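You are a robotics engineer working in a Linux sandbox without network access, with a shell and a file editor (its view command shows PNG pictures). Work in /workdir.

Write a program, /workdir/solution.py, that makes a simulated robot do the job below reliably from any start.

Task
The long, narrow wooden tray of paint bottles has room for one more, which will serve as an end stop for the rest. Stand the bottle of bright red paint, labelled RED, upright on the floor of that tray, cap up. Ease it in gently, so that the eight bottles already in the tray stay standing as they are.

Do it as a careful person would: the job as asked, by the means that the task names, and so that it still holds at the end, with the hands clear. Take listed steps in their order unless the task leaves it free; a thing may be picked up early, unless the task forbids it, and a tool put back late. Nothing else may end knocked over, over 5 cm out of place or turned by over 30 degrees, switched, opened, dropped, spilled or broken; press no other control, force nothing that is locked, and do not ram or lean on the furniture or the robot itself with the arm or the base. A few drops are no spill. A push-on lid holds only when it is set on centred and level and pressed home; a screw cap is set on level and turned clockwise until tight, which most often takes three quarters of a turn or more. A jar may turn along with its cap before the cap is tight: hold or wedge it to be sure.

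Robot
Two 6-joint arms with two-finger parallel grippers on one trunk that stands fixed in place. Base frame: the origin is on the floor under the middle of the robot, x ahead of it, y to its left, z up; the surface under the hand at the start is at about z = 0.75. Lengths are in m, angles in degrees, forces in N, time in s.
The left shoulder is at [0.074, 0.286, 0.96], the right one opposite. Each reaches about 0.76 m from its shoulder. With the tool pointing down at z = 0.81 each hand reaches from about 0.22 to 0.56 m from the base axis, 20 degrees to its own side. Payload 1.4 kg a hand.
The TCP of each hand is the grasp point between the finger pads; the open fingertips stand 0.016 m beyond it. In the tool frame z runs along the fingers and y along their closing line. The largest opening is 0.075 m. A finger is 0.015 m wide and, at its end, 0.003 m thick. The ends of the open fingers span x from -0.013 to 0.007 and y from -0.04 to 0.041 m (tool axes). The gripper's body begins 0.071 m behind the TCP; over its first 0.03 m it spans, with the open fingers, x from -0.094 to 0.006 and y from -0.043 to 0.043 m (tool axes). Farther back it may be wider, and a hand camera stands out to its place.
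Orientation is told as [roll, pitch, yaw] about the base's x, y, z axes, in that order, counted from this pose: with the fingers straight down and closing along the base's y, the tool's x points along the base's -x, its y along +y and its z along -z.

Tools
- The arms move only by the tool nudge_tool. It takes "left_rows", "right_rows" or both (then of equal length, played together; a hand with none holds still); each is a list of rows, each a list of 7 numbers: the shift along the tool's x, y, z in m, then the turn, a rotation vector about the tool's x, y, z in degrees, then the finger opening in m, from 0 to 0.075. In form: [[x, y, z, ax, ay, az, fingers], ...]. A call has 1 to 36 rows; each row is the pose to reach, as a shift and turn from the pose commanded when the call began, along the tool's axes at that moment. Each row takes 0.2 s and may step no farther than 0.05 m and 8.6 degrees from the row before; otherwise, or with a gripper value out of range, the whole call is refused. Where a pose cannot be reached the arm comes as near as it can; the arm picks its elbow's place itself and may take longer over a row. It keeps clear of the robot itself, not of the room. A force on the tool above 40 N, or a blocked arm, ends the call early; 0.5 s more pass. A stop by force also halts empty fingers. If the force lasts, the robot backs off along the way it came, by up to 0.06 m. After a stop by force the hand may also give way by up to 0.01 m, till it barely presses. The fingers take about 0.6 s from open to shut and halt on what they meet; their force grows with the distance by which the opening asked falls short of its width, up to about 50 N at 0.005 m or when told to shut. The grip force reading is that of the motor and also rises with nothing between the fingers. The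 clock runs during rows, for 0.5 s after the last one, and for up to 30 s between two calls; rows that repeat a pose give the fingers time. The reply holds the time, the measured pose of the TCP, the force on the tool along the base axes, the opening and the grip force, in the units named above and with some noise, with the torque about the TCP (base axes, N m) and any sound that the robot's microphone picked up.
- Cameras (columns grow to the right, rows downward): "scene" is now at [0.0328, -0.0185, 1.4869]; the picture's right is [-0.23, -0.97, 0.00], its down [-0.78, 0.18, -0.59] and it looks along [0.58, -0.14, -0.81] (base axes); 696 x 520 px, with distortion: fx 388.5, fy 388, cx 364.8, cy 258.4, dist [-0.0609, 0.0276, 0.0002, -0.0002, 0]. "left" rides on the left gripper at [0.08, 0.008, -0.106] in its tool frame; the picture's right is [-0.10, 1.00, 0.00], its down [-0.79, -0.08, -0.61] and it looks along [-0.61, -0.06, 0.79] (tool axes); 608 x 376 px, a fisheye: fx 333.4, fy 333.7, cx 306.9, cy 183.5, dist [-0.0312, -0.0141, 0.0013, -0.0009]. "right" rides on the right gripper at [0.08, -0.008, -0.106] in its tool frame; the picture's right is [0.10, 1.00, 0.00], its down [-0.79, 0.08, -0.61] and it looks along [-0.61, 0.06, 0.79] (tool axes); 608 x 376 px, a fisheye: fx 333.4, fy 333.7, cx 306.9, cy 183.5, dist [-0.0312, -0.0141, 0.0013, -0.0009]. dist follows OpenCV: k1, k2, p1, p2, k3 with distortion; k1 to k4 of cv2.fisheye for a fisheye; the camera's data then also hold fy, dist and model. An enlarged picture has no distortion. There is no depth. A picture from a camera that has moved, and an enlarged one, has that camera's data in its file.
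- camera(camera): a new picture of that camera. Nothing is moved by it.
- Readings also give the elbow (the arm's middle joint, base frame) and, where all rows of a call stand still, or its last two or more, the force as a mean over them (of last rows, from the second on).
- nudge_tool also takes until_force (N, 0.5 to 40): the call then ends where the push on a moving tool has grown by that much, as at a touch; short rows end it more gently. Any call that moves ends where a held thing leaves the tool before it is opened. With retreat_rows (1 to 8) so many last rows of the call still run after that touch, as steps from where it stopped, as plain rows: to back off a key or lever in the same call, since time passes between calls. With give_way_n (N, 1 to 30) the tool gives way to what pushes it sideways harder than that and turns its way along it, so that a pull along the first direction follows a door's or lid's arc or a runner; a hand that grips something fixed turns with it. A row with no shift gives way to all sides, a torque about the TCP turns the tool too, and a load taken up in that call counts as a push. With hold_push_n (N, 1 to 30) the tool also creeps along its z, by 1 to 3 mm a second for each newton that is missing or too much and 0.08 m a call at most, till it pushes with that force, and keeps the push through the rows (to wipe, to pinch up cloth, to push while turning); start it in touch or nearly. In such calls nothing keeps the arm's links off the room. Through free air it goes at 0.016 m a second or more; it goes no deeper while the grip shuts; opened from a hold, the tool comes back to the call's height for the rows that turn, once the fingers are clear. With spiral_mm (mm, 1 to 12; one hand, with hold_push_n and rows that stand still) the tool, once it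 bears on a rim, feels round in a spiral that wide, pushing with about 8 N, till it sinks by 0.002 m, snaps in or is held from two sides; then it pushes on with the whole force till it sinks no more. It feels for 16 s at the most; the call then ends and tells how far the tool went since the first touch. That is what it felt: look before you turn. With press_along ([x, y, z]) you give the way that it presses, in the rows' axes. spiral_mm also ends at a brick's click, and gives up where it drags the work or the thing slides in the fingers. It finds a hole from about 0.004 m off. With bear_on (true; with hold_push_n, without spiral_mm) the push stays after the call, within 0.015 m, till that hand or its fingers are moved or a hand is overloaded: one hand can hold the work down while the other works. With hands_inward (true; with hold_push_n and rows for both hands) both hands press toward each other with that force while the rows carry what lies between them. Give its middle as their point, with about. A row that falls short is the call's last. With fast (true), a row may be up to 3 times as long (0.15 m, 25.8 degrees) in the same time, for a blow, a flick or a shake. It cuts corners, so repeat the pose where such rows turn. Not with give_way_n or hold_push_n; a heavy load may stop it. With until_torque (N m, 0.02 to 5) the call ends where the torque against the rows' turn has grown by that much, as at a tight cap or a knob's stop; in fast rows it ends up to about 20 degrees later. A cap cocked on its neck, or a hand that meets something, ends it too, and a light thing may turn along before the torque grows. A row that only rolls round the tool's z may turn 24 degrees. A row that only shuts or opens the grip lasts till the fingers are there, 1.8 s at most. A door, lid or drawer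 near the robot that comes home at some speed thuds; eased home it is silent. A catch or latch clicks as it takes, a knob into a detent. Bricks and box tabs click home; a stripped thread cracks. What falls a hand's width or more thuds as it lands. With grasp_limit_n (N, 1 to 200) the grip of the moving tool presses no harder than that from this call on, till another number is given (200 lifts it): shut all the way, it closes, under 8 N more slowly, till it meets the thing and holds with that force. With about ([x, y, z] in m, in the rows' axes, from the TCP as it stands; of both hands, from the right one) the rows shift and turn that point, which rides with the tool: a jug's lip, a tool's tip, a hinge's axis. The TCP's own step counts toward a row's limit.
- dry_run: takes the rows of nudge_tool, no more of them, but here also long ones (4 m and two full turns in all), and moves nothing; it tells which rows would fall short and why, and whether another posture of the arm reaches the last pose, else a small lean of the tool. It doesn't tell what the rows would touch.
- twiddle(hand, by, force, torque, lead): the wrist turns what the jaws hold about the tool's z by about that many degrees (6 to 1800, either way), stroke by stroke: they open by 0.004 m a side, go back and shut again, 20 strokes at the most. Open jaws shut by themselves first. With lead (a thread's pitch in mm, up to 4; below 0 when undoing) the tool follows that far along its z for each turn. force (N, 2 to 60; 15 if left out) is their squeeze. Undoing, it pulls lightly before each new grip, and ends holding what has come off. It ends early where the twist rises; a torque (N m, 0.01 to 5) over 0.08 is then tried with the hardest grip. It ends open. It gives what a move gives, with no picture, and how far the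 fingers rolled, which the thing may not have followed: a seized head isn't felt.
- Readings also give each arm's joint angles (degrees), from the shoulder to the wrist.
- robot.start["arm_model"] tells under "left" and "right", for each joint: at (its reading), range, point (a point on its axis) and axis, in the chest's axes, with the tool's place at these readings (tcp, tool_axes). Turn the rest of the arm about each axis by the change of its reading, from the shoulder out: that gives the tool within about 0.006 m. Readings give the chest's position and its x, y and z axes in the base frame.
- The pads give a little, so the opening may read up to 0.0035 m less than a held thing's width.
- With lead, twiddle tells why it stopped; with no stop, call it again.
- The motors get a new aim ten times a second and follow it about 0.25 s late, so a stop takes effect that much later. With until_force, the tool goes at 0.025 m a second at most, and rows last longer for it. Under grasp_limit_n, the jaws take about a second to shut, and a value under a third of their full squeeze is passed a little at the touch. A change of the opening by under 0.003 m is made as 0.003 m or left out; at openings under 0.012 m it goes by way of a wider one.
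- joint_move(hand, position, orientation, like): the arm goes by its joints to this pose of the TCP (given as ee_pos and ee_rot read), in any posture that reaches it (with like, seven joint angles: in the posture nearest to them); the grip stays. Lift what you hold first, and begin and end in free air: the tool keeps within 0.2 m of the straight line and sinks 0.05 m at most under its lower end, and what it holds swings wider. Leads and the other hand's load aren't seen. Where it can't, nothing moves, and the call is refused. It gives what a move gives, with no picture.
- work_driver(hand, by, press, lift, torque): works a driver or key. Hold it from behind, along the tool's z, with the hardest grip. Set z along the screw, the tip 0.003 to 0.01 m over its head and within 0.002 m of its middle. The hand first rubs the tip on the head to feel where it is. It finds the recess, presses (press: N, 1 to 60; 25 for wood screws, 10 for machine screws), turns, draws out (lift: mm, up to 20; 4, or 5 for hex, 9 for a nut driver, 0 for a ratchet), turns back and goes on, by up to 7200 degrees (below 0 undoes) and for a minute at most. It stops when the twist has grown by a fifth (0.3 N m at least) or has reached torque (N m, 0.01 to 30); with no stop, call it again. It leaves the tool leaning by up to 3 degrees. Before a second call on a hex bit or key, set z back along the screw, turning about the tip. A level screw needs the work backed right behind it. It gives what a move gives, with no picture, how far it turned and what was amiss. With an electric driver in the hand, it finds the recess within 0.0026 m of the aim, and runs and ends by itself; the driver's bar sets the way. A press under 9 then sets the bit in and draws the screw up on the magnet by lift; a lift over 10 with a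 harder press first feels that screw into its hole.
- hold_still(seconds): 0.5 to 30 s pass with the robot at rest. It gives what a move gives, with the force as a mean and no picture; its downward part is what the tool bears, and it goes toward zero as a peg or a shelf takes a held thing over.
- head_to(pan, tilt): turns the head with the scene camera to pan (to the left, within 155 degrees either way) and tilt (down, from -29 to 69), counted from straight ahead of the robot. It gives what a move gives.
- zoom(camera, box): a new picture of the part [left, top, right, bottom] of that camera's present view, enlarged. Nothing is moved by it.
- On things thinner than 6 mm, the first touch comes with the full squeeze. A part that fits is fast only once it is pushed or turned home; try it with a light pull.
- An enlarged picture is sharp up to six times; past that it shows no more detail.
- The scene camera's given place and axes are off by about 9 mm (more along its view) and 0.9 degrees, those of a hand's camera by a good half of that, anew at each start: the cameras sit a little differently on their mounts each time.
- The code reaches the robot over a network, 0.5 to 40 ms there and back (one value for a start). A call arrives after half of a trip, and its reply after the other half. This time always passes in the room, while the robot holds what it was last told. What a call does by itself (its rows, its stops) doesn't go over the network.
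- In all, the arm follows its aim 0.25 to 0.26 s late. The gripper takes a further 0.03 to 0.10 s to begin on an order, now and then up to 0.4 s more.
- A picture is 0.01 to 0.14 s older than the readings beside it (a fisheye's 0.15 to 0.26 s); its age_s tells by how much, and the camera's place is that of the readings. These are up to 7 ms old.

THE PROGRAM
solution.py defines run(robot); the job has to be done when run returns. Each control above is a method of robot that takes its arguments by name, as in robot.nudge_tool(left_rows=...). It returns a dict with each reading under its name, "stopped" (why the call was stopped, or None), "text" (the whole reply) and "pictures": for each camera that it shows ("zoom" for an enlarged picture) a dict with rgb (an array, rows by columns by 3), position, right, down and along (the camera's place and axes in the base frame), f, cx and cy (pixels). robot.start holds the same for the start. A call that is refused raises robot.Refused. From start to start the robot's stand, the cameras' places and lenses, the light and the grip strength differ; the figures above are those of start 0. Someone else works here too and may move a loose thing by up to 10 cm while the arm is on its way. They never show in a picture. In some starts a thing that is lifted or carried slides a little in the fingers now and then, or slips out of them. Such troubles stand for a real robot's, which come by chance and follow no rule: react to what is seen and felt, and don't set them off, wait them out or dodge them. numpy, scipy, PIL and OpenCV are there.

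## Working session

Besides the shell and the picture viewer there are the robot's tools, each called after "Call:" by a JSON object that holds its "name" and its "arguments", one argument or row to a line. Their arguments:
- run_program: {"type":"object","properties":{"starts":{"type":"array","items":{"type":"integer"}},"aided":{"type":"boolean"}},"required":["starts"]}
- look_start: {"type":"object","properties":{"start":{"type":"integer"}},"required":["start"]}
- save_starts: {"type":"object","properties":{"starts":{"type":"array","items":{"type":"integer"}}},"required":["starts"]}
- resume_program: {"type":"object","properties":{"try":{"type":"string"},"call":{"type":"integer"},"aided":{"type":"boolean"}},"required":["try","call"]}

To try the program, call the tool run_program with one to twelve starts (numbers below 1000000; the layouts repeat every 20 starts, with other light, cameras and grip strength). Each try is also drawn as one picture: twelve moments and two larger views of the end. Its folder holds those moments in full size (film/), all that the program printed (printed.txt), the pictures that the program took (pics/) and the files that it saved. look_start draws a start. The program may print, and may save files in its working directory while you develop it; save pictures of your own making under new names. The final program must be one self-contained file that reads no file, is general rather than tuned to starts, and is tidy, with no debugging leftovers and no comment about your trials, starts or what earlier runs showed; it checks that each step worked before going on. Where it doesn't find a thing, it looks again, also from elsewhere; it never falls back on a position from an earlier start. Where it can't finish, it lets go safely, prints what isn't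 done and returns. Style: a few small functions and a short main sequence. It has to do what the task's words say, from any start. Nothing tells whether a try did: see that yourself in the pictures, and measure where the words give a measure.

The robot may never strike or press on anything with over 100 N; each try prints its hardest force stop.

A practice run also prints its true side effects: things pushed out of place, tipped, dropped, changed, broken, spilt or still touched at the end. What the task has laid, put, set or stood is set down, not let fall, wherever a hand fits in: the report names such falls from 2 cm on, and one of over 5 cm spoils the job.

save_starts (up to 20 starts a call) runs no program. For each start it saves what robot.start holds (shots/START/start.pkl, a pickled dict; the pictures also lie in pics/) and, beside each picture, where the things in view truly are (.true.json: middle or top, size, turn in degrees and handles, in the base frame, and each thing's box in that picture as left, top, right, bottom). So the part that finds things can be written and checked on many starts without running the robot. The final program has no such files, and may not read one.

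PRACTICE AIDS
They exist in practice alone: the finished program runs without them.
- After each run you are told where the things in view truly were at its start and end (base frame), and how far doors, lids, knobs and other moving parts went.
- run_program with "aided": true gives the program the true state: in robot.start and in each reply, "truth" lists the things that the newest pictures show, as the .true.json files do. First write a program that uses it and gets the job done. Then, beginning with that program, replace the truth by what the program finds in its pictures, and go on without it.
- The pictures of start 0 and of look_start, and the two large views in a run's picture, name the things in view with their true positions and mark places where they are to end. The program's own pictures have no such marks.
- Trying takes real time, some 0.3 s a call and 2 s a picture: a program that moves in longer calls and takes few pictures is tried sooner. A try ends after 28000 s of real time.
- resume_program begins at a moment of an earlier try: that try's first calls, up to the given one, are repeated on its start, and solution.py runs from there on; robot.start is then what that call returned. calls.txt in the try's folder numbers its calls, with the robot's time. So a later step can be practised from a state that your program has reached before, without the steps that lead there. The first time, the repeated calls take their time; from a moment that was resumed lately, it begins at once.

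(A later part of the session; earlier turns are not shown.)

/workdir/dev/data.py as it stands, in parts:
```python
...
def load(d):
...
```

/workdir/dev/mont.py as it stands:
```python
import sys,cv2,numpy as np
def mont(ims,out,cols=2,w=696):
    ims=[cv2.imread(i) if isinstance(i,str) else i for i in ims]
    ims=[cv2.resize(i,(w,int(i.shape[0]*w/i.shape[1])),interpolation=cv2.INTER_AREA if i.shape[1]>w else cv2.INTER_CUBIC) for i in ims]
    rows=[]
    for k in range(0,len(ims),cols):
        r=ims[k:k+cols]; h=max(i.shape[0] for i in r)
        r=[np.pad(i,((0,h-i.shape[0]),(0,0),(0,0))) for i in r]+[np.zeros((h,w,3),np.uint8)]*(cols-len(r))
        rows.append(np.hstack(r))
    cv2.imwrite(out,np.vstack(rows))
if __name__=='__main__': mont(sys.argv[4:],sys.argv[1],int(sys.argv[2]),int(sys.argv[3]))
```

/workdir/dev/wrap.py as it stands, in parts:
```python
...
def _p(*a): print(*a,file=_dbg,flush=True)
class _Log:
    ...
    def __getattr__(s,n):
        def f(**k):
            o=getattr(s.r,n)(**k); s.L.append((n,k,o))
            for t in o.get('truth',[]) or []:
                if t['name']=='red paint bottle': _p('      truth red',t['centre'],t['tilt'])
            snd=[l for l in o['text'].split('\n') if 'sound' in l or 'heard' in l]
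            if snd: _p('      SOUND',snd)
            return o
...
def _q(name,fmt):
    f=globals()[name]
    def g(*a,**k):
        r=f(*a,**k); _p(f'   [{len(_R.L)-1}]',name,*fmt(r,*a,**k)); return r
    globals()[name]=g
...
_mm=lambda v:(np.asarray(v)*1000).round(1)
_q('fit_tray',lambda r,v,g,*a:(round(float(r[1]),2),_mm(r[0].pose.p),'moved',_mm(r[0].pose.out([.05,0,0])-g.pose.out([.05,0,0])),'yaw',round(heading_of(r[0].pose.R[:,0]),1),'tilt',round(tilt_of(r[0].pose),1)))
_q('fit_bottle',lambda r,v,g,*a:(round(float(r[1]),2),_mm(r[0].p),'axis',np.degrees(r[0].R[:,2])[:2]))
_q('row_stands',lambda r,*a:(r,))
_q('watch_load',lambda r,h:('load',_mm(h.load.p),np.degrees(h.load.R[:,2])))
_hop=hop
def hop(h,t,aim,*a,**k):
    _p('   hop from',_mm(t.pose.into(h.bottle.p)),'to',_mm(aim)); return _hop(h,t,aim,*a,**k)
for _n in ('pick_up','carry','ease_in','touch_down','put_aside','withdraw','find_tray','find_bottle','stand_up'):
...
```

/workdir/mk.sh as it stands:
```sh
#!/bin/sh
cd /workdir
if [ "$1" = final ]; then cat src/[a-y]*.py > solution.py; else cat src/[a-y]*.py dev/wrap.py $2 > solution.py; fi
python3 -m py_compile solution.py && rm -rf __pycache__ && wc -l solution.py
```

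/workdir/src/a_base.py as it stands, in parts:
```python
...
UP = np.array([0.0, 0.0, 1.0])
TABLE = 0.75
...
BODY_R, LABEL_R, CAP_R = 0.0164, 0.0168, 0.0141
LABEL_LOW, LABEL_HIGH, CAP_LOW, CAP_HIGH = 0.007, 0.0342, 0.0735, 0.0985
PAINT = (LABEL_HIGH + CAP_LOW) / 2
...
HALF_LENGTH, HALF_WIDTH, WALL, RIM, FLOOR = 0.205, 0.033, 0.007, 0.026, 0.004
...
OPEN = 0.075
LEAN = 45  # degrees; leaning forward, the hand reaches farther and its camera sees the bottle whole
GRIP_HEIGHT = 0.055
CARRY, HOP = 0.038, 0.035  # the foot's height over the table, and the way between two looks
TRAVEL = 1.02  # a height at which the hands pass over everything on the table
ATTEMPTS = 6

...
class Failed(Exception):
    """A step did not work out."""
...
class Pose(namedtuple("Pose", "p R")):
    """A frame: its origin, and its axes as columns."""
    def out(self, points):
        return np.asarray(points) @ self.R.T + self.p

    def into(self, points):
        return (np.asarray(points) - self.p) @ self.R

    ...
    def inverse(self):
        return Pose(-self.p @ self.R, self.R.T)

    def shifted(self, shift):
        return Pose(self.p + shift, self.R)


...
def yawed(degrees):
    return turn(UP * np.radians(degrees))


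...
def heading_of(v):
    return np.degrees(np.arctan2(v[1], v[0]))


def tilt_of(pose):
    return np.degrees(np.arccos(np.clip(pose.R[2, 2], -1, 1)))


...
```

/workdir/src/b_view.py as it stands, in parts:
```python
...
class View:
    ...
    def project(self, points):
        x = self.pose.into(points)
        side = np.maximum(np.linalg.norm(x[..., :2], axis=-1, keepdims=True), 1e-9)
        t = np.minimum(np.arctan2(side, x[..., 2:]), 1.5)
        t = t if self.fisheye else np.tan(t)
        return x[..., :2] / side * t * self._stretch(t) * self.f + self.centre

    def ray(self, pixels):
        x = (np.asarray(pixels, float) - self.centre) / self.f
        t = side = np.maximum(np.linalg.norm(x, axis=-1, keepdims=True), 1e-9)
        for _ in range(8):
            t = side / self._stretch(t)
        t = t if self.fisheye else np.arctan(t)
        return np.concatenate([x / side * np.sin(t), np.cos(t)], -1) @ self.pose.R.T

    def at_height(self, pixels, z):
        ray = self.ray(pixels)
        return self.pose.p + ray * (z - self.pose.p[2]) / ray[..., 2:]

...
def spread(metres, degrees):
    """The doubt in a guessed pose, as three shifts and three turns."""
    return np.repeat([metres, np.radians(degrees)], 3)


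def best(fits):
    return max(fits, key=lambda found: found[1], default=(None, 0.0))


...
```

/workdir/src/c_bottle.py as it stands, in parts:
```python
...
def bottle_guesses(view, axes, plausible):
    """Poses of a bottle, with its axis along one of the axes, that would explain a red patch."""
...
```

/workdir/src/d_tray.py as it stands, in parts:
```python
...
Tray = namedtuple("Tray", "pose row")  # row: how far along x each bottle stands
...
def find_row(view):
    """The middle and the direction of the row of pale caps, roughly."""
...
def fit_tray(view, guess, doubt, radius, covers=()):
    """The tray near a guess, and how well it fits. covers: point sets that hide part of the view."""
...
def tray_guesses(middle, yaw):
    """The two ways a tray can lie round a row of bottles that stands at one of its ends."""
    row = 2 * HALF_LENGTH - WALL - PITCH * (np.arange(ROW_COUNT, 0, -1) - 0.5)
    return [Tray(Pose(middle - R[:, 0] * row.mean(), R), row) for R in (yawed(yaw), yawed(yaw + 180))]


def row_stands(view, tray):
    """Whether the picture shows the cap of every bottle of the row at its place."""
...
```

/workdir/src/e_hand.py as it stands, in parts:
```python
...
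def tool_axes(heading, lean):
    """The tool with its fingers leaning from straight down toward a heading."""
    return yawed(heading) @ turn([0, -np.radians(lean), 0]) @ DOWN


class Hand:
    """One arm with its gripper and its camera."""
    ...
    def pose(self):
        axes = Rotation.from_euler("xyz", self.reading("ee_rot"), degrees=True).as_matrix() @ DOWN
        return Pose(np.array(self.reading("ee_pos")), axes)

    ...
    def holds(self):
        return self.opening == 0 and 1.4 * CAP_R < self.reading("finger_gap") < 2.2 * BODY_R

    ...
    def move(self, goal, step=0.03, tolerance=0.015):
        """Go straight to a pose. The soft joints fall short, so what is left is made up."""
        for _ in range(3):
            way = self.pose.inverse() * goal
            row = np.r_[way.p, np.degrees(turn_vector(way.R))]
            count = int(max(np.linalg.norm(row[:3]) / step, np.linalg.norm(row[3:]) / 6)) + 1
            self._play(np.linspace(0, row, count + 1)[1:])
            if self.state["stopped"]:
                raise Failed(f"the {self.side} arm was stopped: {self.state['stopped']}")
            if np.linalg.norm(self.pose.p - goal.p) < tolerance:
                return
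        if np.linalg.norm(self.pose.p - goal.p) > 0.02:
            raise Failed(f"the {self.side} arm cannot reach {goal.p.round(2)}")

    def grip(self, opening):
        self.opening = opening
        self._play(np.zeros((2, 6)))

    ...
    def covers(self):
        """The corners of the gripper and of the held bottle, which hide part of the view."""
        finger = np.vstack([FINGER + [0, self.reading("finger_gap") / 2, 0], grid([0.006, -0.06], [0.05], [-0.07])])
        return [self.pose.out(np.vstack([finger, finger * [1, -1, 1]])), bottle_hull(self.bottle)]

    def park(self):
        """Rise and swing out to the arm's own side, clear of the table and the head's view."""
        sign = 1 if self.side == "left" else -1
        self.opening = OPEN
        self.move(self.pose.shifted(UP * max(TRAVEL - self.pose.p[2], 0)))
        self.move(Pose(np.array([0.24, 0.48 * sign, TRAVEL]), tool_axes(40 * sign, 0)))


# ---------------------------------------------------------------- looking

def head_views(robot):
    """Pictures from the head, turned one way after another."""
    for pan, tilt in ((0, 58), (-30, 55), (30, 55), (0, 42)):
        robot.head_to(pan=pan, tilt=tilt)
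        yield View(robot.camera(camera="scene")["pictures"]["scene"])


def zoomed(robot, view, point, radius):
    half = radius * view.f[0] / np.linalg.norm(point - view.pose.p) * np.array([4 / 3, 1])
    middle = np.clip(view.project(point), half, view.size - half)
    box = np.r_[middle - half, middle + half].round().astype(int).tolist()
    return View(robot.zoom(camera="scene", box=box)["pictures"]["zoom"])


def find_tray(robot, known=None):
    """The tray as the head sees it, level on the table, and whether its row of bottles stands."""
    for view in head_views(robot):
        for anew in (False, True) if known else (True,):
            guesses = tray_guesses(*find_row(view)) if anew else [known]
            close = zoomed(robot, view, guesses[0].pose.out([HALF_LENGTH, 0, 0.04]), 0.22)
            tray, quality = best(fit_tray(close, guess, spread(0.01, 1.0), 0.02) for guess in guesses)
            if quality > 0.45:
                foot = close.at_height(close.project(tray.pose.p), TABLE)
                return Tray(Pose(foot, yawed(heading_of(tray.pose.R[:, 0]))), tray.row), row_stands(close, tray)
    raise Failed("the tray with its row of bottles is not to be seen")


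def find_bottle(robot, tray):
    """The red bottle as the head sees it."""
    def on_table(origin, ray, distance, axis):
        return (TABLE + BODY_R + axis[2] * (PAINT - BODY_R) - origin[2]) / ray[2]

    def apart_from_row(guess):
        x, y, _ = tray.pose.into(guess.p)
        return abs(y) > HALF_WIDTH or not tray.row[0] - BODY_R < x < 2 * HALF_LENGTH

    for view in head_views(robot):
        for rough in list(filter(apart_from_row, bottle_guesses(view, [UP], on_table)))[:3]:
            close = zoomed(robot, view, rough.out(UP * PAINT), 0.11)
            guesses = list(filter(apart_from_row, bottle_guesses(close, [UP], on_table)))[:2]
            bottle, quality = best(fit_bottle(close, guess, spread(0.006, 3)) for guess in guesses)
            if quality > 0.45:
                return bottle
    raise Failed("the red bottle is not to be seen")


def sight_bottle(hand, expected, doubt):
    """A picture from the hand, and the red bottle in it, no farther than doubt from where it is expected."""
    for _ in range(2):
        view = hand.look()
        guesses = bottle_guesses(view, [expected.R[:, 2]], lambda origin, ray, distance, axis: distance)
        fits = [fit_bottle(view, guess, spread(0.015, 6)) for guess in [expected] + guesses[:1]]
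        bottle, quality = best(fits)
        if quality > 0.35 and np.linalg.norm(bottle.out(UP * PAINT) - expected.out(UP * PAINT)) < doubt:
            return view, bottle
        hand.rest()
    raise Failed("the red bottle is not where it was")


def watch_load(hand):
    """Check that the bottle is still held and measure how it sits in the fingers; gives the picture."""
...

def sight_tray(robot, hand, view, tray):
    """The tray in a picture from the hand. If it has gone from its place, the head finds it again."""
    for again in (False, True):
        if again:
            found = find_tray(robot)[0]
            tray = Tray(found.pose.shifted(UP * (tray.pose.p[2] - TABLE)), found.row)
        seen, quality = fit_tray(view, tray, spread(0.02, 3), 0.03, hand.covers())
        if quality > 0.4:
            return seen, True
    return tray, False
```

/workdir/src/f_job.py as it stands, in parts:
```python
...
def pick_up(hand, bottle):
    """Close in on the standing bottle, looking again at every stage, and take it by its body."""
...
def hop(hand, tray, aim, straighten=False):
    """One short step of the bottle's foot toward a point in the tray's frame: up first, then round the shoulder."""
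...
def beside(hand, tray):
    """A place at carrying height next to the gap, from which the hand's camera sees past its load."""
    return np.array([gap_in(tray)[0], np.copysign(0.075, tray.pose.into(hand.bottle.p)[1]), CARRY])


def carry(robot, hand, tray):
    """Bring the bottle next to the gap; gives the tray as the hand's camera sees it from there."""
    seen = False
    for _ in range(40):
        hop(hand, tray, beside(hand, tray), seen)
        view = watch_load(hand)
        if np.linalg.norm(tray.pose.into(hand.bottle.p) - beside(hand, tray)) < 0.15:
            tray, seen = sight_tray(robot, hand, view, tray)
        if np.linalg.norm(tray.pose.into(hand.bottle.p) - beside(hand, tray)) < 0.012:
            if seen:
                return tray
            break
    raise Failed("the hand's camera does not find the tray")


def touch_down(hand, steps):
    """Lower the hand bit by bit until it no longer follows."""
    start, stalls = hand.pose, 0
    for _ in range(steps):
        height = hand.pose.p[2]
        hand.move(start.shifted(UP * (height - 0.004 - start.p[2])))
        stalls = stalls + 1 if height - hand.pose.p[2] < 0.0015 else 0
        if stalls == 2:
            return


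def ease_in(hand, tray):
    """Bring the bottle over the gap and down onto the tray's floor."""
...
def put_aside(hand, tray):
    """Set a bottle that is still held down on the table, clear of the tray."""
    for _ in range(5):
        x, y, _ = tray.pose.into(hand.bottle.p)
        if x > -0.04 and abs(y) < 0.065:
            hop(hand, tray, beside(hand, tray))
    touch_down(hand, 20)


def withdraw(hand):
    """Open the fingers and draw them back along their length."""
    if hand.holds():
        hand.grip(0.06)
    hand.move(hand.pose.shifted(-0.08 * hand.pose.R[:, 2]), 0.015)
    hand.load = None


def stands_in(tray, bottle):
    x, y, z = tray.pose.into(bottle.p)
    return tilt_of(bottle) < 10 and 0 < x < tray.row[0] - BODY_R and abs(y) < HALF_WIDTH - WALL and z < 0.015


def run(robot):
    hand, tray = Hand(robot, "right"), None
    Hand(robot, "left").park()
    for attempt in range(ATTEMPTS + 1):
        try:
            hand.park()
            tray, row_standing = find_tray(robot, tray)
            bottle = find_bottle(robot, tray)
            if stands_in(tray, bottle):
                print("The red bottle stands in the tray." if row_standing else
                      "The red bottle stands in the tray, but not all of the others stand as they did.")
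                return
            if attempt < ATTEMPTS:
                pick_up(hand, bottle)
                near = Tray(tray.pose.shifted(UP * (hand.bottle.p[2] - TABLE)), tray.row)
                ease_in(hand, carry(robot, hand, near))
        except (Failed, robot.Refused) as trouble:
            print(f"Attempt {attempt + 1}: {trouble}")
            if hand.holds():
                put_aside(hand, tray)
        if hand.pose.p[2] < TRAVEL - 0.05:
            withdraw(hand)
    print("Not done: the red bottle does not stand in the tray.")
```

View /workdir/runs/006_start20/film.png

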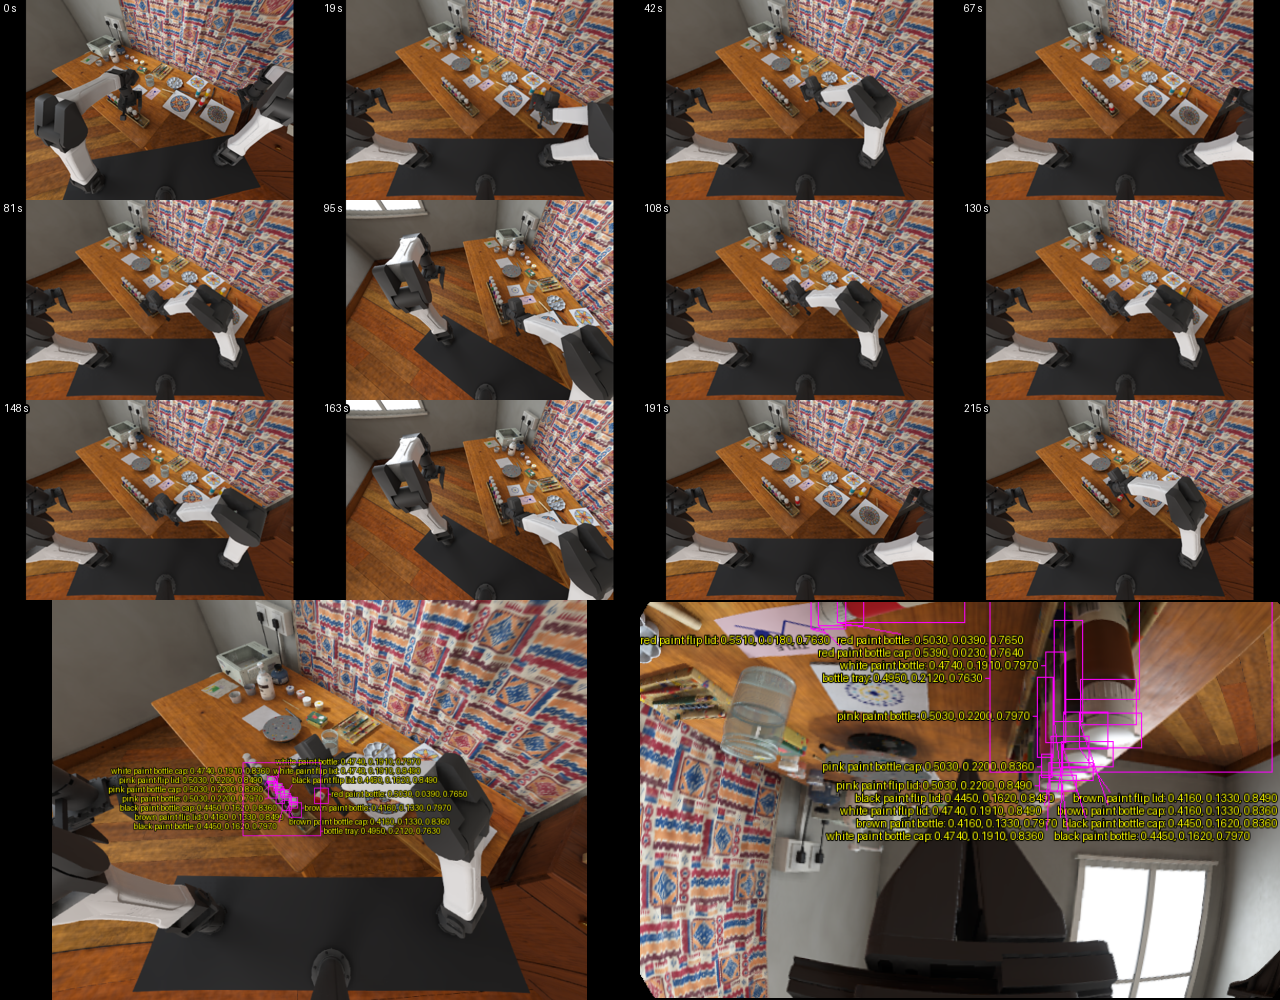

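```bash
cd /workdir && cat runs/006_start20/printed.txt | head -4; sed -n '150,420p' runs/006_start20/dbg.txt | awk '/truth red/{if($0==l)next;l=$0}1' | grep -v "watch_load" | awk '/fit_bottle/{if($1==k)next;k=$1}1' | cut -c1-130 | head -110
```

```text
Attempt 3: the tray with its row of bottles is not to be seen
Attempt 4: the bottle has slipped out of the fingers
Traceback (most recent call last):
[52] right t 44.7 at [445.2  23.1 835.2] err [0.7 0.5 1.5] rot [3.1, -45.3, 37.7] gap 0.0284 46.0 
   [53] fit_bottle 0.56 [440.7  19.6 780.6] axis [2.7 1.2]
   [53] fit_tray 0.48 [347.8  54.7 745. ] moved [ 3.5 -0.8  0.6] yaw 48.5 tilt 2.6
   hop from [ 33.7 -92.2  38.8] to [ 43. -75.  38.]
      truth red [0.429, 0.044, 0.829] 0
[54] right t 47.2 at [436.8  41.8 833.4] err [-1.3  0.3 -1.1] rot [3.0, -45.6, 39.9] gap 0.0282 45.5 
   [55] fit_bottle 0.54 [432.4  37.9 778.9] axis [2.6 0.9]
   [55] fit_tray 0.46 [350.2  54.  745.8] moved [ 2.1 -0.5  0.9] yaw 48.9 tilt 2.4
== ease_in
   hop from [ 40.7 -72.   35.7] to [43.  0. 38.]
      truth red [0.405, 0.07, 0.83] 0
[56] right t 50.5 at [412.7  67.7 835.5] err [ 1.3  0.6 -0.2] rot [2.8, -45.7, 44.2] gap 0.0282 45.8 
   [57] fit_bottle 0.52 [408.   63.3 780.8] axis [2.5 1.4]
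   [57] fit_tray 0.54 [351.6  53.9 745.9] moved [1.3 0.  0.3] yaw 49.1 tilt 2.2
   hop from [ 42.8 -36.1  36.8] to [43.  0. 38.]
      truth red [0.379, 0.093, 0.83] 1
[58] right t 52.0 at [386.8  91.1 836.7] err [ 1.1  0.2 -0. ] rot [2.3, -46.2, 48.4] gap 0.0279 44.4 
   [59] fit_bottle 0.53 [382.   86.2 781.4] axis [2.7 0.7]
   [59] fit_tray 0.5 [352.5  53.  745.8] moved [ 1.2 -1.1 -0.1] yaw 48.6 tilt 2.2
   hop from [43.1  0.2 37.2] to [43.  0.  7.]
      truth red [0.377, 0.094, 0.825] 2
[60] right t 53.1 at [385.4  91.9 830.9] err [0.3 1.1 4.2] rot [1.2, -46.6, 49.1] gap 0.0279 44.6 
   [61] fit_bottle 0.53 [381.5  87.3 775.4] axis [1.7 0.6]
   [61] fit_tray 0.53 [352.3  53.1 743.8] moved [-0.  -0.1 -2. ] yaw 48.4 tilt 2.2
   hop from [43.8  1.2 33.3] to [43.  0.  7.]
      truth red [0.377, 0.093, 0.814] 1
[62] right t 54.2 at [385.   91.  819.9] err [-0.1  0.4 -0.9] rot [0.7, -46.0, 49.8] gap 0.0279 45.2 
   [63] fit_bottle 0.5 [381.1  85.8 764.5] axis [1.8 1.1]
   [63] fit_tray 0.54 [354.4  55.5 745.7] moved [2.1 2.4 1.9] yaw 48.4 tilt 2.2
   hop from [39.6  0.4 20.3] to [43.  0.  7.]
      truth red [0.378, 0.094, 0.802] 1
[64] right t 55.3 at [386.   91.7 808.4] err [-1.2 -1.4 -1.5] rot [0.7, -45.8, 49.9] gap 0.0279 45.0 
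   [65] fit_bottle 0.43 [382.   86.4 753.4] axis [1.8 1.2]
   [65] fit_tray 0.39 [354.7  55.6 746.1] moved [ 0.3 -0.   0.3] yaw 48.3 tilt 2.3
== touch_down
      truth red [0.378, 0.094, 0.799] 1
[66] right t 56.5 at [386.3  92.  805.2] err [0.3 0.3 0.8] rot [0.7, -45.9, 49.9] gap 0.0279 44.5 
      truth red [0.38, 0.096, 0.798] 1
[67] right t 57.2 at [387.9  93.8 804.1] err [1.9 2.1 2.9] rot [0.6, -46.4, 49.9] gap 0.0279 44.7 
      truth red [0.38, 0.096, 0.797] 1
[68] right t 57.9 at [387.8  94.  803.3] err [1.8 2.3 3.2] rot [0.6, -46.5, 49.9] gap 0.0279 44.6 
   [69] fit_bottle 0.48 [382.2  86.  748.1] axis [3.  2.9]
   [69] fit_tray 0.42 [355.2  55.5 746.3] moved [ 0.6 -0.2  0.1] yaw 48.1 tilt 2.4
== withdraw
      truth red [0.381, 0.097, 0.797] 0
[70] right t 59.4 at [388.1  93.8 803.2] err [ 0.3 -0.2 -0.1] rot [0.7, -46.5, 49.9] gap 0.0601 0.0 
[71] right t 61.1 at [352.9  49.3 850.9] err [ 1.4  0.5 -7.4] rot [0.6, -46.1, 50.0] gap 0.0601 0.0 
[72] right t 62.9 at [ 350.4   47.7 1013.7] err [-2.5 -1.6 -6.3] rot [0.4, -45.2, 50.4] gap 0.075 0.1 
[73] right t 67.0 at [ 238.8 -476.9 1022. ] err [-1.2  3.1  2. ] rot [1.0, -0.1, -40.3] gap 0.075 0.0 
== find_tray
   [76] fit_tray 0.53 [345.8  69.8 759.1] moved [-3.9 -0.5  9.5] yaw 44.9 tilt 0.7
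   [76] row_stands True
== find_bottle
   [79] fit_bottle 0.73 [373.4  98.4 774.8] axis [-1.4 -0.2]
== pick_up
[80] right t 73.9 at [ 294.    -2.2 1008.4] err [-3.9 -6.  -1.4] rot [0.3, -22.2, 51.4] gap 0.075 0.1 
[81] right t 75.3 at [312.7  24.5 917.9] err [ 2.4  4.9 -1.9] rot [0.2, -44.4, 51.6] gap 0.075 0.1 
   mount [ 0.1 -0.5  3.5] [ 0.4  0.2 -0.1]
   [83] fit_bottle 0.28 [372.1  85.7 766.5] axis [3.7 4. ]
[84] right t 77.5 at [339.1  43.4 839.8] err [0.4 0.8 6.4] rot [-0.4, -45.8, 52.1] gap 0.075 0.0 
   [85] fit_bottle 0.53 [382.2  92.4 745.1] axis [-1.  -3.2]
[86] right t 78.8 at [359.5  62.3 811.6] err [-3.1 -3.5 -3.4] rot [-0.4, -44.7, 52.4] gap 0.075 0.0 
   [87] fit_bottle 0.43 [384.8  93.8 744.8] axis [ 0.3 -1.8]
[88] right t 80.1 at [386.9  95.3 802.2] err [1.9 3.2 2.4] rot [-0.2, -45.7, 52.2] gap 0.075 0.0 
[89] right t 80.9 at [386.5  93.5 800.8] err [1.5 1.4 1. ] rot [0.4, -45.2, 51.5] gap 0.075 0.1 
   [90] fit_bottle 0.41 [385.9  89.7 747.5] axis [1.6 0.8]
[91] right t 81.8 at [386.5  90.3 799.1] err [-1.  -0.2 -3.3] rot [0.1, -44.4, 51.8] gap 0.075 0.1 
[92] right t 82.5 at [386.7  90.  799.2] err [-0.8 -0.5 -3.2] rot [0.1, -44.4, 51.7] gap 0.075 0.2 
[93] right t 83.2 at [387.4  90.4 799.8] err [-0.1 -0.1 -2.6] rot [0.1, -44.8, 51.7] gap 0.075 0.2 
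[94] right t 84.6 at [386.8  89.8 799.1] err [-0.6 -0.6 -0.7] rot [0.1, -44.7, 51.7] gap 0.0286 50.0 
   [95] fit_bottle 0.48 [383.2  86.1 748. ] axis [3.9 3.8]
== carry
   hop from [ 34.6 -12.7   0. ] to [ 43. -75.  38.]
      truth red [0.378, 0.089, 0.826] 1
[96] right t 86.1 at [383.1  83.1 828.2] err [-3.6 -6.4 -8.9] rot [-0.2, -43.8, 50.7] gap 0.0286 49.7 
   [97] fit_bottle 0.49 [381.3  81.4 777.1] axis [3.1 2.9]
   [97] fit_tray 0.1 [360.2  70.4 745.7] moved [ 8.3  1.6 -4. ] yaw 48.2 tilt 1.9
== find_tray
      truth red [0.378, 0.089, 0.827] 1
   [100] fit_tray 0.16 [346.1  96.4 742.7] moved [-18. -12.  -7.] yaw 41.5 tilt 1.0
   [100] fit_tray 0.04 [706.1 415.1 745.4] moved [-12.7 -13.7  -5.5] yaw -136.7 tilt 1.3
      truth red [0.378, 0.09, 0.828] 1
   [103] fit_tray 0.12 [369.6  98.  768.5] moved [ -4.5 -16.4  18.3] yaw 44.7 tilt 0.3
   [103] fit_tray 0.03 [718.7 445.1 742.5] moved [-9.2  9.5 -7.2] yaw -138.5 tilt 1.1
   [106] fit_tray 0.58 [344.2  65.9 758.8] moved [  2.1 -16.4   9.4] yaw 44.9 tilt 0.8
   [106] fit_tray 0.07 [685.1 425.7 745.1] moved [-9.8 21.  -4.7] yaw -136.9 tilt 0.9
   [106] row_stands False
   [106] fit_tray 0.04 [372.6  61.1 760.9] moved [23.4 -4.1 13.9] yaw 46.6 tilt 1.2
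   hop from [ 34.2 -12.7  29. ] to [ 43. -75.  38.]
      truth red [0.381, 0.092, 0.841] 1
[107] right t 98.5 at [386.5  85.7 843. ] err [4.  3.5 5.8] rot [0.1, -45.6, 49.6] gap 0.0286 49.5 
   [108] fit_bottle 0.53 [385.8  84.8 791.8] axis [2.2 1.5]
   [108] fit_tray 0.23 [348.   39.5 715.5] moved [ -2.4 -24.6 -34. ] yaw 48.4 tilt 3.7
== find_tray
   [111] fit_tray 0.52 [367.9  95.4 769.5] moved [21.9  5.1 19.4] yaw 44.7 tilt 0.2
   [111] fit_tray 0.07 [692.5 434.8 737.5] moved [ -6.2  21.9 -12.4] yaw -136.4 tilt 1.2
   [111] row_stands False
   [111] fit_tray 0.06 [377.9 110.2 757. ] moved [ 1.  11.8  7.9] yaw 44.3 tilt 1.6
   hop from [ -3.2 -15.5  43.8] to [ 43. -75.  38.]
      truth red [0.411, 0.09, 0.844] 1
[112] right t 105.3 at [417.9  82.7 844.9] err [-3.3 -0.4  7.7] rot [0.2, -45.6, 46.3] gap 0.0286 50.7 
   [113] fit_bottle 0.48 [416.6  82.7 794. ] axis [2.4 1.2]
   [113] fit_tray 0.13 [354.8  77.4 734.4] moved [-21.5 -21.5 -14.9] yaw 43.3 tilt 2.1
== find_tray
   [116] fit_tray 0.63 [345.7  69.7 759.4] moved [ 3.1 -7.7  9.9] yaw 44.9 tilt 0.6
   [116] fit_tray 0.14 [682.7 413.4 728.3] moved [ -3.2   3.3 -22.5] yaw -135.9 tilt 0.9
```

```bash
cd /workdir && grep -n "SOUND" runs/006_start20/dbg.txt; tail -60 runs/006_start20/dbg.txt | awk '/truth red/{if($0==l)next;l=$0}1' | awk '/fit_bottle/{if($1==k)next;k=$1}1' | cut -c1-150 | head -42; grep "right t" runs/006_start20/dbg.txt | awk '{print $4, $(NF-1), $NF}' | tr '\n' ';' | cut -c1-2200; cd runs/006_start20/pics; ls | tail -8; python3 ../../../dev/mont.py /tmp/a.png 3 608 $(ls *_right.png | sed -n '20p;21p;28p') $(ls *_right.png | tail -3)
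```

```text
   [209] fit_bottle 0.66 [439.3  57.6 739.4] axis [ 0.7 -0.2]
      truth red [0.437, 0.061, 0.793] 0
[210] right t 201.9 at [417.9  36.  810.1] err [-0.6 -0.4  0.7] rot [-0.1, -45.3, 44.4] gap 0.075 0.0 
   [211] fit_bottle 0.47 [440.4  56.3 740.5] axis [1.3 0.2]
[212] right t 203.2 at [443.1  57.8 796.8] err [1.5 1.3 1.3] rot [-0.1, -45.4, 44.2] gap 0.075 0.0 
   [213] fit_bottle 0.54 [442.4  53.9 742.3] axis [1.7 0.7]
[214] right t 204.1 at [443.4  54.9 796.2] err [-0.6  0.3 -1.1] rot [0.3, -44.7, 44.2] gap 0.075 0.1 
[215] right t 205.5 at [443.9  55.1 796.3] err [0.5 0.2 0.1] rot [0.3, -44.8, 44.5] gap 0.0282 49.4 
   [216] fit_bottle 0.49 [441.2  52.9 743. ] axis [2.6 1.6]
   [216] watch_load load [40.   0.2 35.4] [-42.4  -0.5 -38.5]
== carry
   hop from [ 52.2 -76.8   0. ] to [ 43. -75.  38.]
      truth red [0.435, 0.055, 0.798] 1
[217] right t 207.0 at [440.2  49.6 819.8] err [ -3.5  -5.4 -14.5] rot [0.0, -43.2, 43.4] gap 0.0275 49.9 
   [218] fit_bottle 0.26 [434.4  45.4 761.1] axis [5.3 3.4]
   [218] watch_load load [50.9  1.5 49.1] [-40.9  -1.4 -40.1]
   [218] fit_tray 0.5 [350.4  52.6 747. ] moved [ -2.2 -15.4   1.7] yaw 49.0 tilt 2.8
   hop from [ 53.2 -67.8   5.8] to [ 43. -75.  38.]
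      truth red [0.442, 0.06, 0.796] 2
[219] right t 210.2 at [441.5  50.6 853. ] err [1.5 0.1 1. ] rot [-1.0, -43.1, 43.0] gap 0.0262 49.8 
   [220] fit_bottle 0.05 [443.4  54.7 770.7] axis [ 2.9 -0.5]
   [220] watch_load load [70.   2.4 80.2] [-38.4  -1.6 -42.5]
   [220] fit_tray 0.49 [347.7  51.1 746.7] moved [-2.3 -1.9 -0.1] yaw 48.4 tilt 2.5
   hop from [ 65.6 -69.8   3.1] to [ 43. -75.  38.]
      truth red [0.459, 0.058, 0.795] 14
[221] right t 213.2 at [445.   56.3 888.6] err [-0.4  0.2  0.7] rot [-1.6, -39.5, 43.5] gap 0.0194 0.1 
      truth red [0.503, 0.039, 0.765] 92
== withdraw
[223] right t 215.2 at [445.7  56.  889.1] err [ 39.1  33.1 -61.4] rot [-1.6, -39.6, 43.5] gap 0.0 38.8 stopped in row 1 (right hand): the held thing 
Traceback (most recent call last):
  File "solution.py", line 810, in run
    try: _run(_R)
         ~~~~^^^^
  File "solution.py", line 758, in run
    withdraw(hand)
    ~~~~~~~~^^^^^^
  File "solution.py", line 786, in g
    _p('==',name); return f(*a,**k)
                          ~^^^^^^^^
  File "solution.py", line 728, in withdraw
    hand.move(hand.pose.shifted(-0.08 * hand.pose.R[:, 2]), 0.015)
    ~~~~~~~~~^^^^^^^^^^^^^^^^^^^^^^^^^^^^^^^^^^^^^^^^^^^^^^^^^^^^^
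7.3 0.075 0.0;9.2 0.075 0.1;14.9 0.075 0.0;16.3 0.075 0.0;18.6 0.075 0.0;19.9 0.075 0.1;20.6 0.075 0.1;21.9 0.075 0.1;23.5 0.029 50.1;25.0 0.029 50.3;25.9 0.029 49.4;27.1 0.029 50.1;28.4 0.029 49.5;29.9 0.029 49.6;31.2 0.029 49.8;32.5 0.029 50.0;33.8 0.029 50.0;35.1 0.029 50.0;36.4 0.029 50.3;37.7 0.0286 47.1;40.0 0.0286 47.4;42.1 0.0286 47.2;44.7 0.0284 46.0;47.2 0.0282 45.5;50.5 0.0282 45.8;52.0 0.0279 44.4;53.1 0.0279 44.6;54.2 0.0279 45.2;55.3 0.0279 45.0;56.5 0.0279 44.5;57.2 0.0279 44.7;57.9 0.0279 44.6;59.4 0.0601 0.0;61.1 0.0601 0.0;62.9 0.075 0.1;67.0 0.075 0.0;73.9 0.075 0.1;75.3 0.075 0.1;77.5 0.075 0.0;78.8 0.075 0.0;80.1 0.075 0.0;80.9 0.075 0.1;81.8 0.075 0.1;82.5 0.075 0.2;83.2 0.075 0.2;84.6 0.0286 50.0;86.1 0.0286 49.7;98.5 0.0286 49.5;105.3 0.0286 50.7;112.2 0.0286 50.0;115.1 0.0286 49.9;118.4 0.0286 50.1;119.9 0.0286 49.9;121.0 0.0286 50.0;122.1 0.0286 49.8;123.3 0.0286 50.5;124.3 0.0286 49.8;125.5 0.0286 50.0;126.6 0.0286 49.8;127.3 0.0286 49.8;128.0 0.0286 49.9;129.5 0.0605 0.1;131.3 0.0605 0.0;133.0 0.075 0.2;137.1 0.075 0.1;144.2 0.075 0.1;145.5 0.075 0.1;147.9 0.075 0.1;149.2 0.075 0.1;150.5 0.075 0.1;151.4 0.075 0.0;152.8 0.0284 50.0;154.3 0.0284 50.2;168.0 0.0284 50.0;169.2 0.0282 49.8;170.3 0.0282 49.6;171.0 0.0282 49.5;171.7 0.0282 49.6;172.5 0.0282 49.6;173.2 0.0282 50.1;173.9 0.0282 50.2;174.7 0.0282 49.9;175.4 0.0282 50.3;176.1 0.0282 50.2;176.8 0.0282 50.1;177.6 0.0282 50.3;178.5 0.0282 49.9;179.2 0.0282 49.8;180.0 0.0282 49.9;180.7 0.0282 50.1;181.4 0.0282 49.8;182.6 0.0603 0.0;184.3 0.0603 0.0;186.0 0.075 0.1;190.2 0.075 0.0;197.2 0.075 0.1;198.5 0.075 0.1;200.6 0.075 0.1;201.9 0.075 0.0;203.2 0.075 0.0;204.1 0.075 0.1;205.5 0.0282 49.4;207.0 0.0275 49.9;210.2 0.0262 49.8;213.2 0.0194 0.1;215.2 measured one;
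236_right.json
236_right.png
240_right.json
240_right.png
242_right.json
242_right.png
244_right.json
244_right.png
```

View /tmp/a.png

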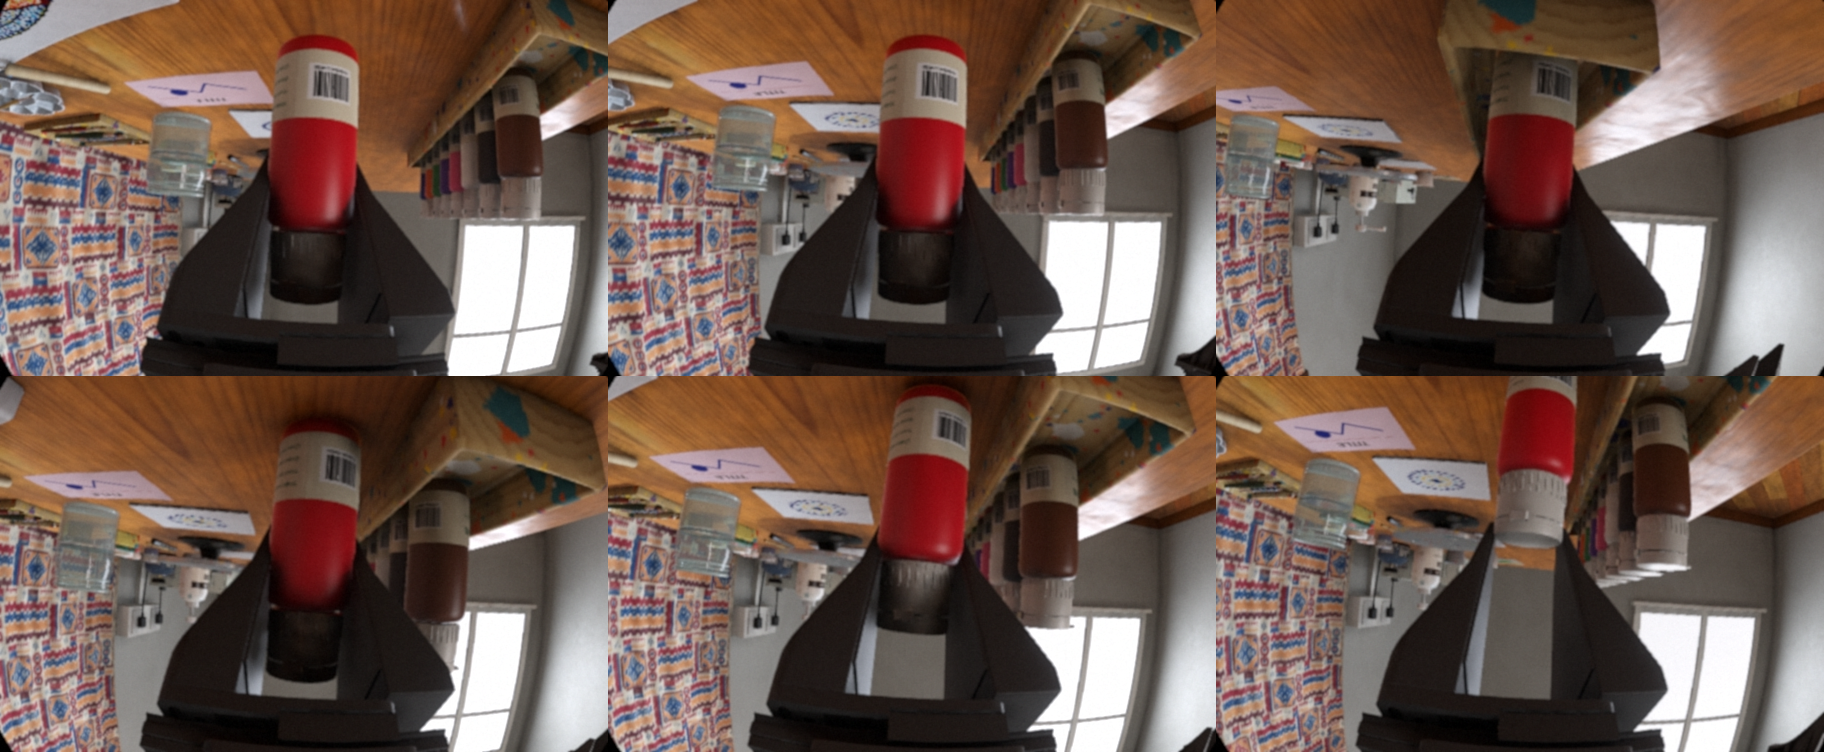

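```bash
cd /workdir && python3 - <<'E'
import pickle,numpy as np
for s in range(20):
    o=pickle.load(open(f'shots/{s}/start.pkl','rb')); print(s,o['left_ee_pos'],o['right_ee_pos'],end=' | ' if s%2==0 else '\n')
m=o['arm_model']['right']; print(m['range']); print(np.round(m['point'],3).tolist(),np.round(m['axis'],2).tolist(),m['tcp'],m['at'])
E
python3 - <<'E'
s=open('/workdir/src/e_hand.py').read()
s=s.replace("if np.linalg.norm(self.pose.p - goal.p) > 0.02:","if np.linalg.norm(self.pose.p - goal.p) > max(tolerance, 0.02):")
a=s.index('    def park(self)'); b=s.index('# ---------------------------------------------------------------- looking')
s=s[:a]+'''    def park(self):
        """Rise and swing out to the arm's own side, clear of the table and of the head's view."""
        sign = 1 if self.side == "left" else -1
        self.opening = OPEN
        if self.pose.p[2] < TRAVEL:
            self.move(self.pose.shifted(UP * (TRAVEL - self.pose.p[2])), tolerance=0.05)
        self.move(Pose(np.array([0.24, 0.48 * sign, TRAVEL + 0.04]), tool_axes(40 * sign, 0)), tolerance=0.05)


'''+s[b:]
a=s.index('def find_tray('); b=s.index('def sight_bottle')
s=s[:a]+'''def find_tray(robot, known=None):
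    """The tray as the head sees it, and whether its row of bottles stands."""
    for view in head_views(robot):
        for anew in (False, True) if known else (True,):
            guesses = tray_guesses(*find_row(view)) if anew else [known]
            close = zoomed(robot, view, guesses[0].pose.out([HALF_LENGTH, 0, 0.04]), 0.22)
            tray, quality = best(fit_tray(close, guess, spread(0.01, 1.0), 0.02) for guess in guesses)
            if quality > 0.42:
                return tray, row_stands(close, tray)
    raise Failed("the tray with its row of bottles is not to be seen")


def find_bottle(robot, tray):
    """The red bottle as the head sees it."""
    level = tray.pose.p[2] + FLOOR

    def on_table(origin, ray, distance, axis):
        return (level + BODY_R + axis[2] * (PAINT - BODY_R) - origin[2]) / ray[2]

    def guesses(view):
        places = [(guess, tray.pose.into(guess.p)) for guess in bottle_guesses(view, [UP], on_table)]
        return [guess for guess, (x, y, _) in places if abs(y) > HALF_WIDTH or not tray.row[0] - BODY_R < x < 2 * HALF_LENGTH]

    for view in head_views(robot):
        for rough in guesses(view)[:3]:
            close = zoomed(robot, view, rough.out(UP * PAINT), 0.11)
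            bottle, quality = best(fit_bottle(close, guess, spread(0.006, 3)) for guess in guesses(close)[:2])
            if quality > 0.42:
                return Pose(close.at_height(close.project(bottle.p), level), bottle.R)
    raise Failed("the red bottle is not to be seen")


'''+s[b:]
s=s.replace("if quality > 0.35 and np.linalg","if quality > 0.3 and np.linalg")
a=s.index('def sight_tray')
s=s[:a]+'''def levelled(tray, height):
    return Tray(Pose(np.r_[tray.pose.p[:2], height], yawed(heading_of(tray.pose.R[:, 0]))), tray.row)


def sight_tray(robot, hand, view, tray):
    """The tray in a picture from the hand. If it has gone from its place, the head looks for it."""
    for again in (False, True):
        guess = levelled(find_tray(robot)[0], tray.pose.p[2]) if again else tray
        seen, quality = fit_tray(view, guess, spread(0.02, 3), 0.03, hand.covers())
        if quality > 0.36:
            return seen
    raise Failed("the hand's camera does not find the tray")


'''
open('/workdir/src/e_hand.py','w').write(s)

s=open('/workdir/src/f_job.py').read()
a=s.index('def carry('); b=s.index('def touch_down')
s=s[:a]+'''def carry(robot, hand, tray):
    """Bring the bottle next to the gap; gives the tray as the hand's camera sees it from there."""
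    def to_go():
        return np.linalg.norm(tray.pose.into(hand.bottle.p) - beside(hand, tray))

    for _ in range(40):
        hop(hand, tray, beside(hand, tray))
        view = watch_load(hand)
        if hand.load.inverse().p[2] > GRIP_HIGHEST:
            raise Failed("the bottle has slid down in the fingers")
        if to_go() < 0.15:
            tray = sight_tray(robot, hand, view, tray)
        if to_go() < 0.012:
            return tray
    raise Failed("the bottle does not get to the tray")


'''+s[b:]
a=s.index('def withdraw(')
s=s[:a]+'''def withdraw(hand):
    """Open the fingers and draw them back along their length."""
    if hand.opening == 0:
        hand.grip(0.055)
    hand.move(hand.pose.shifted(-0.08 * hand.pose.R[:, 2]), 0.015, 0.03)


def clear_away(left, right, tray):
    """Let go safely of whatever is held, and park both arms."""
    if right.holds():
        put_aside(right, tray)
    if right.pose.p[2] < TABLE + CAP_HIGH + 0.03:
        withdraw(right)
    left.park()
    right.park()


def stands_in(tray, bottle):
    x, y, _ = tray.pose.into(bottle.p)
    return tilt_of(bottle) < 10 and 0 < x < tray.row[0] - BODY_R and abs(y) < HALF_WIDTH - WALL


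def run(robot):
    left, right = Hand(robot, "left"), Hand(robot, "right")
    tray, near, level = None, None, np.inf
    for attempt in range(ATTEMPTS + 1):
        try:
            clear_away(left, right, near)
            tray, row_standing = find_tray(robot, tray)
            bottle = find_bottle(robot, tray)
            if stands_in(tray, bottle):
                print("The red bottle stands in the tray." if row_standing else
                      "The red bottle stands in the tray, but not all of the others stand as they did.")
                return
            if attempt < ATTEMPTS:
                near = levelled(tray, TABLE)
                pick_up(right, bottle)
                level = min(level, right.bottle.p[2])
                near = carry(robot, right, levelled(tray, level))
                ease_in(right, near)
                withdraw(right)
        except (Failed, robot.Refused) as trouble:
            print(f"Attempt {attempt + 1}: {trouble}")
    print("Not done: the red bottle does not stand in the tray.")
'''
open('/workdir/src/f_job.py','w').write(s)
s=open('/workdir/src/a_base.py').read()
s=s.replace("LEAN = 45","LEAN = 43").replace("GRIP_HEIGHT = 0.055","GRIP_HEIGHT, GRIP_HIGHEST = 0.05, 0.064  # over the foot; higher up, the fingers are off the body").replace("TRAVEL = 1.02","TRAVEL = 0.98").replace("ATTEMPTS = 6","ATTEMPTS = 8")
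open('/workdir/src/a_base.py','w').write(s)
s=open('/workdir/dev/wrap.py').read()
s=s.replace("if t['name']=='red paint bottle': _p('      truth red',t['centre'],t['tilt'])","if t['name']=='red paint bottle' and s.T!=(t['centre'],t['tilt']): s.T=(t['centre'],t['tilt']); _p('      truth red',*s.T)")
s=s.replace("_q('fit_bottle',lambda r,v,g,*a:(round(float(r[1]),2),_mm(r[0].p),'axis',np.degrees(r[0].R[:,2])[:2]))","""_fb=fit_bottle; _Q=[]
def fit_bottle(*a):
    r=_fb(*a); _Q.append(round(float(r[1]),2)); return r
def _pop(): q=list(_Q); _Q.clear(); return q
_q('sight_bottle',lambda r,h,*a:(_pop(),_mm(r[1].p),'axis',np.degrees(r[1].R[:,2])[:2],'tcp in bottle',_mm(r[1].into(h.pose.p)),'load axis',np.degrees(h.pose.R.T@r[1].R[:,2])[1].round(1),np.degrees(np.arctan2(*(-h.pose.R.T@r[1].R[:,2])[::2])).round(1)))
_q('find_bottle',lambda r,rb,t:(_pop(),_mm(r.p),'axis',np.degrees(r.R[:,2])[:2],'in tray',_mm(t.pose.into(r.p))))""")
s=s.replace("_q('watch_load',lambda r,h:('load',_mm(h.load.p),np.degrees(h.load.R[:,2])))\n","")
s=s.replace("_p('   hop from',_mm(t.pose.into(h.bottle.p)),'to',_mm(aim));","_p('   hop from',_mm(t.pose.into(h.bottle.p)));")
open('/workdir/dev/wrap.py','w').write(s)
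E
./mk.sh
```

```text
0 [0.2666, 0.0632, 0.9642] [0.2957, -0.1516, 1.0215] | 1 [0.36, 0.1648, 0.9275] [0.301, -0.1449, 0.9675]
2 [0.3449, 0.1961, 0.9691] [0.3426, -0.5096, 0.9278] | 3 [0.3199, 0.0907, 0.9273] [0.3826, -0.2702, 0.9261]
4 [0.364, 0.155, 0.9275] [0.2503, -0.4778, 0.9853] | 5 [0.2978, 0.1534, 0.9776] [0.2742, -0.4513, 0.9718]
6 [0.3254, 0.0806, 0.9581] [0.2355, -0.4927, 1.0044] | 7 [0.2655, 0.072, 0.991] [0.3117, -0.544, 0.9276]
8 [0.3106, 0.1218, 0.9868] [0.2721, -0.4473, 0.9853] | 9 [0.3253, 0.0677, 0.9277] [0.2361, -0.4969, 0.9655]
10 [0.3644, 0.1542, 0.9274] [0.2515, -0.4822, 0.9564] | 11 [0.2892, 0.1695, 0.9983] [0.3428, -0.5093, 0.9275]
12 [0.3235, 0.0893, 0.9269] [0.2348, -0.4923, 1.0229] | 13 [0.3719, 0.1261, 0.9265] [0.2509, -0.482, 0.9617]
14 [0.3655, 0.1486, 0.9277] [0.2729, -0.4509, 0.976] | 15 [0.2685, 0.0428, 0.9593] [0.2898, -0.5653, 0.9278]
16 [0.3147, 0.1086, 0.992] [0.2505, -0.478, 0.9874] | 17 [0.3055, 0.1348, 0.9826] [0.3185, -0.0966, 0.9598]
18 [0.3711, 0.1385, 0.9274] [0.3111, -0.5462, 0.9288] | 19 [0.3685, 0.1438, 0.9276] [0.2743, -0.4505, 0.9519]
[[-148.0, 173.0], [-88.0, 118.0], [0.0, 0.0], [2.0, 175.0], [-88.0, 88.0], [2.0, 178.0], [-118.0, 118.0]]
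[[0.06, -0.3, -0.041], [0.077, -0.31, 0.0], [0.077, -0.31, 0.0], [0.101, -0.324, 0.263], [0.318, -0.449, 0.232], [0.352, -0.469, 0.159], [0.318, -0.45, 0.123]] [[0.0, 0.0, 1.0], [0.5, 0.87, 0.0], [0.0, 0.0, 0.0], [0.5, 0.87, 0.0], [0.5, 0.87, 0.0], [-0.87, 0.5, -0.0], [0.0, -0.01, -1.0]] [0.2742, -0.4506, -0.0079] [-30.07, 6.0, 0.0, 104.62, 69.16, 90.34, -29.93]
829 solution.py
```

```bash
cd /workdir && sed -i 's/abs(y) < 0.065/abs(y) < 0.055/' src/f_job.py && ./mk.sh && cat > dev/sum.py <<'E'
import sys,glob,re,os
for d in sorted(glob.glob(f'/workdir/runs/{sys.argv[1]}_start*'),key=lambda p:int(p.split('start')[-1])):
    L=open(d+'/dbg.txt').read().split('\n')
    tq=[float(l.split()[2]) for l in L if 'fit_tray' in l]
    bq=[max(eval(l[l.index('[',6):l.index(']',l.index('[',6))+1])) for l in L if 'sight_bottle' in l]
    tr=[l.strip()[10:] for l in L if 'truth red' in l]
    print(os.path.basename(d),'|',open(d+'/printed.txt').read().strip().replace('\n',' / ')[:300])
    print('    tray q',tq,'\n    bottle q min',min(bq,default=0),'end',tr[-1:] ,[l[l.index('in tray'):] for l in L if 'in tray' in l][-1:],[l.strip()[:60] for l in L if 'mount' in l][:1])
E
```

```text
829 solution.py
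```

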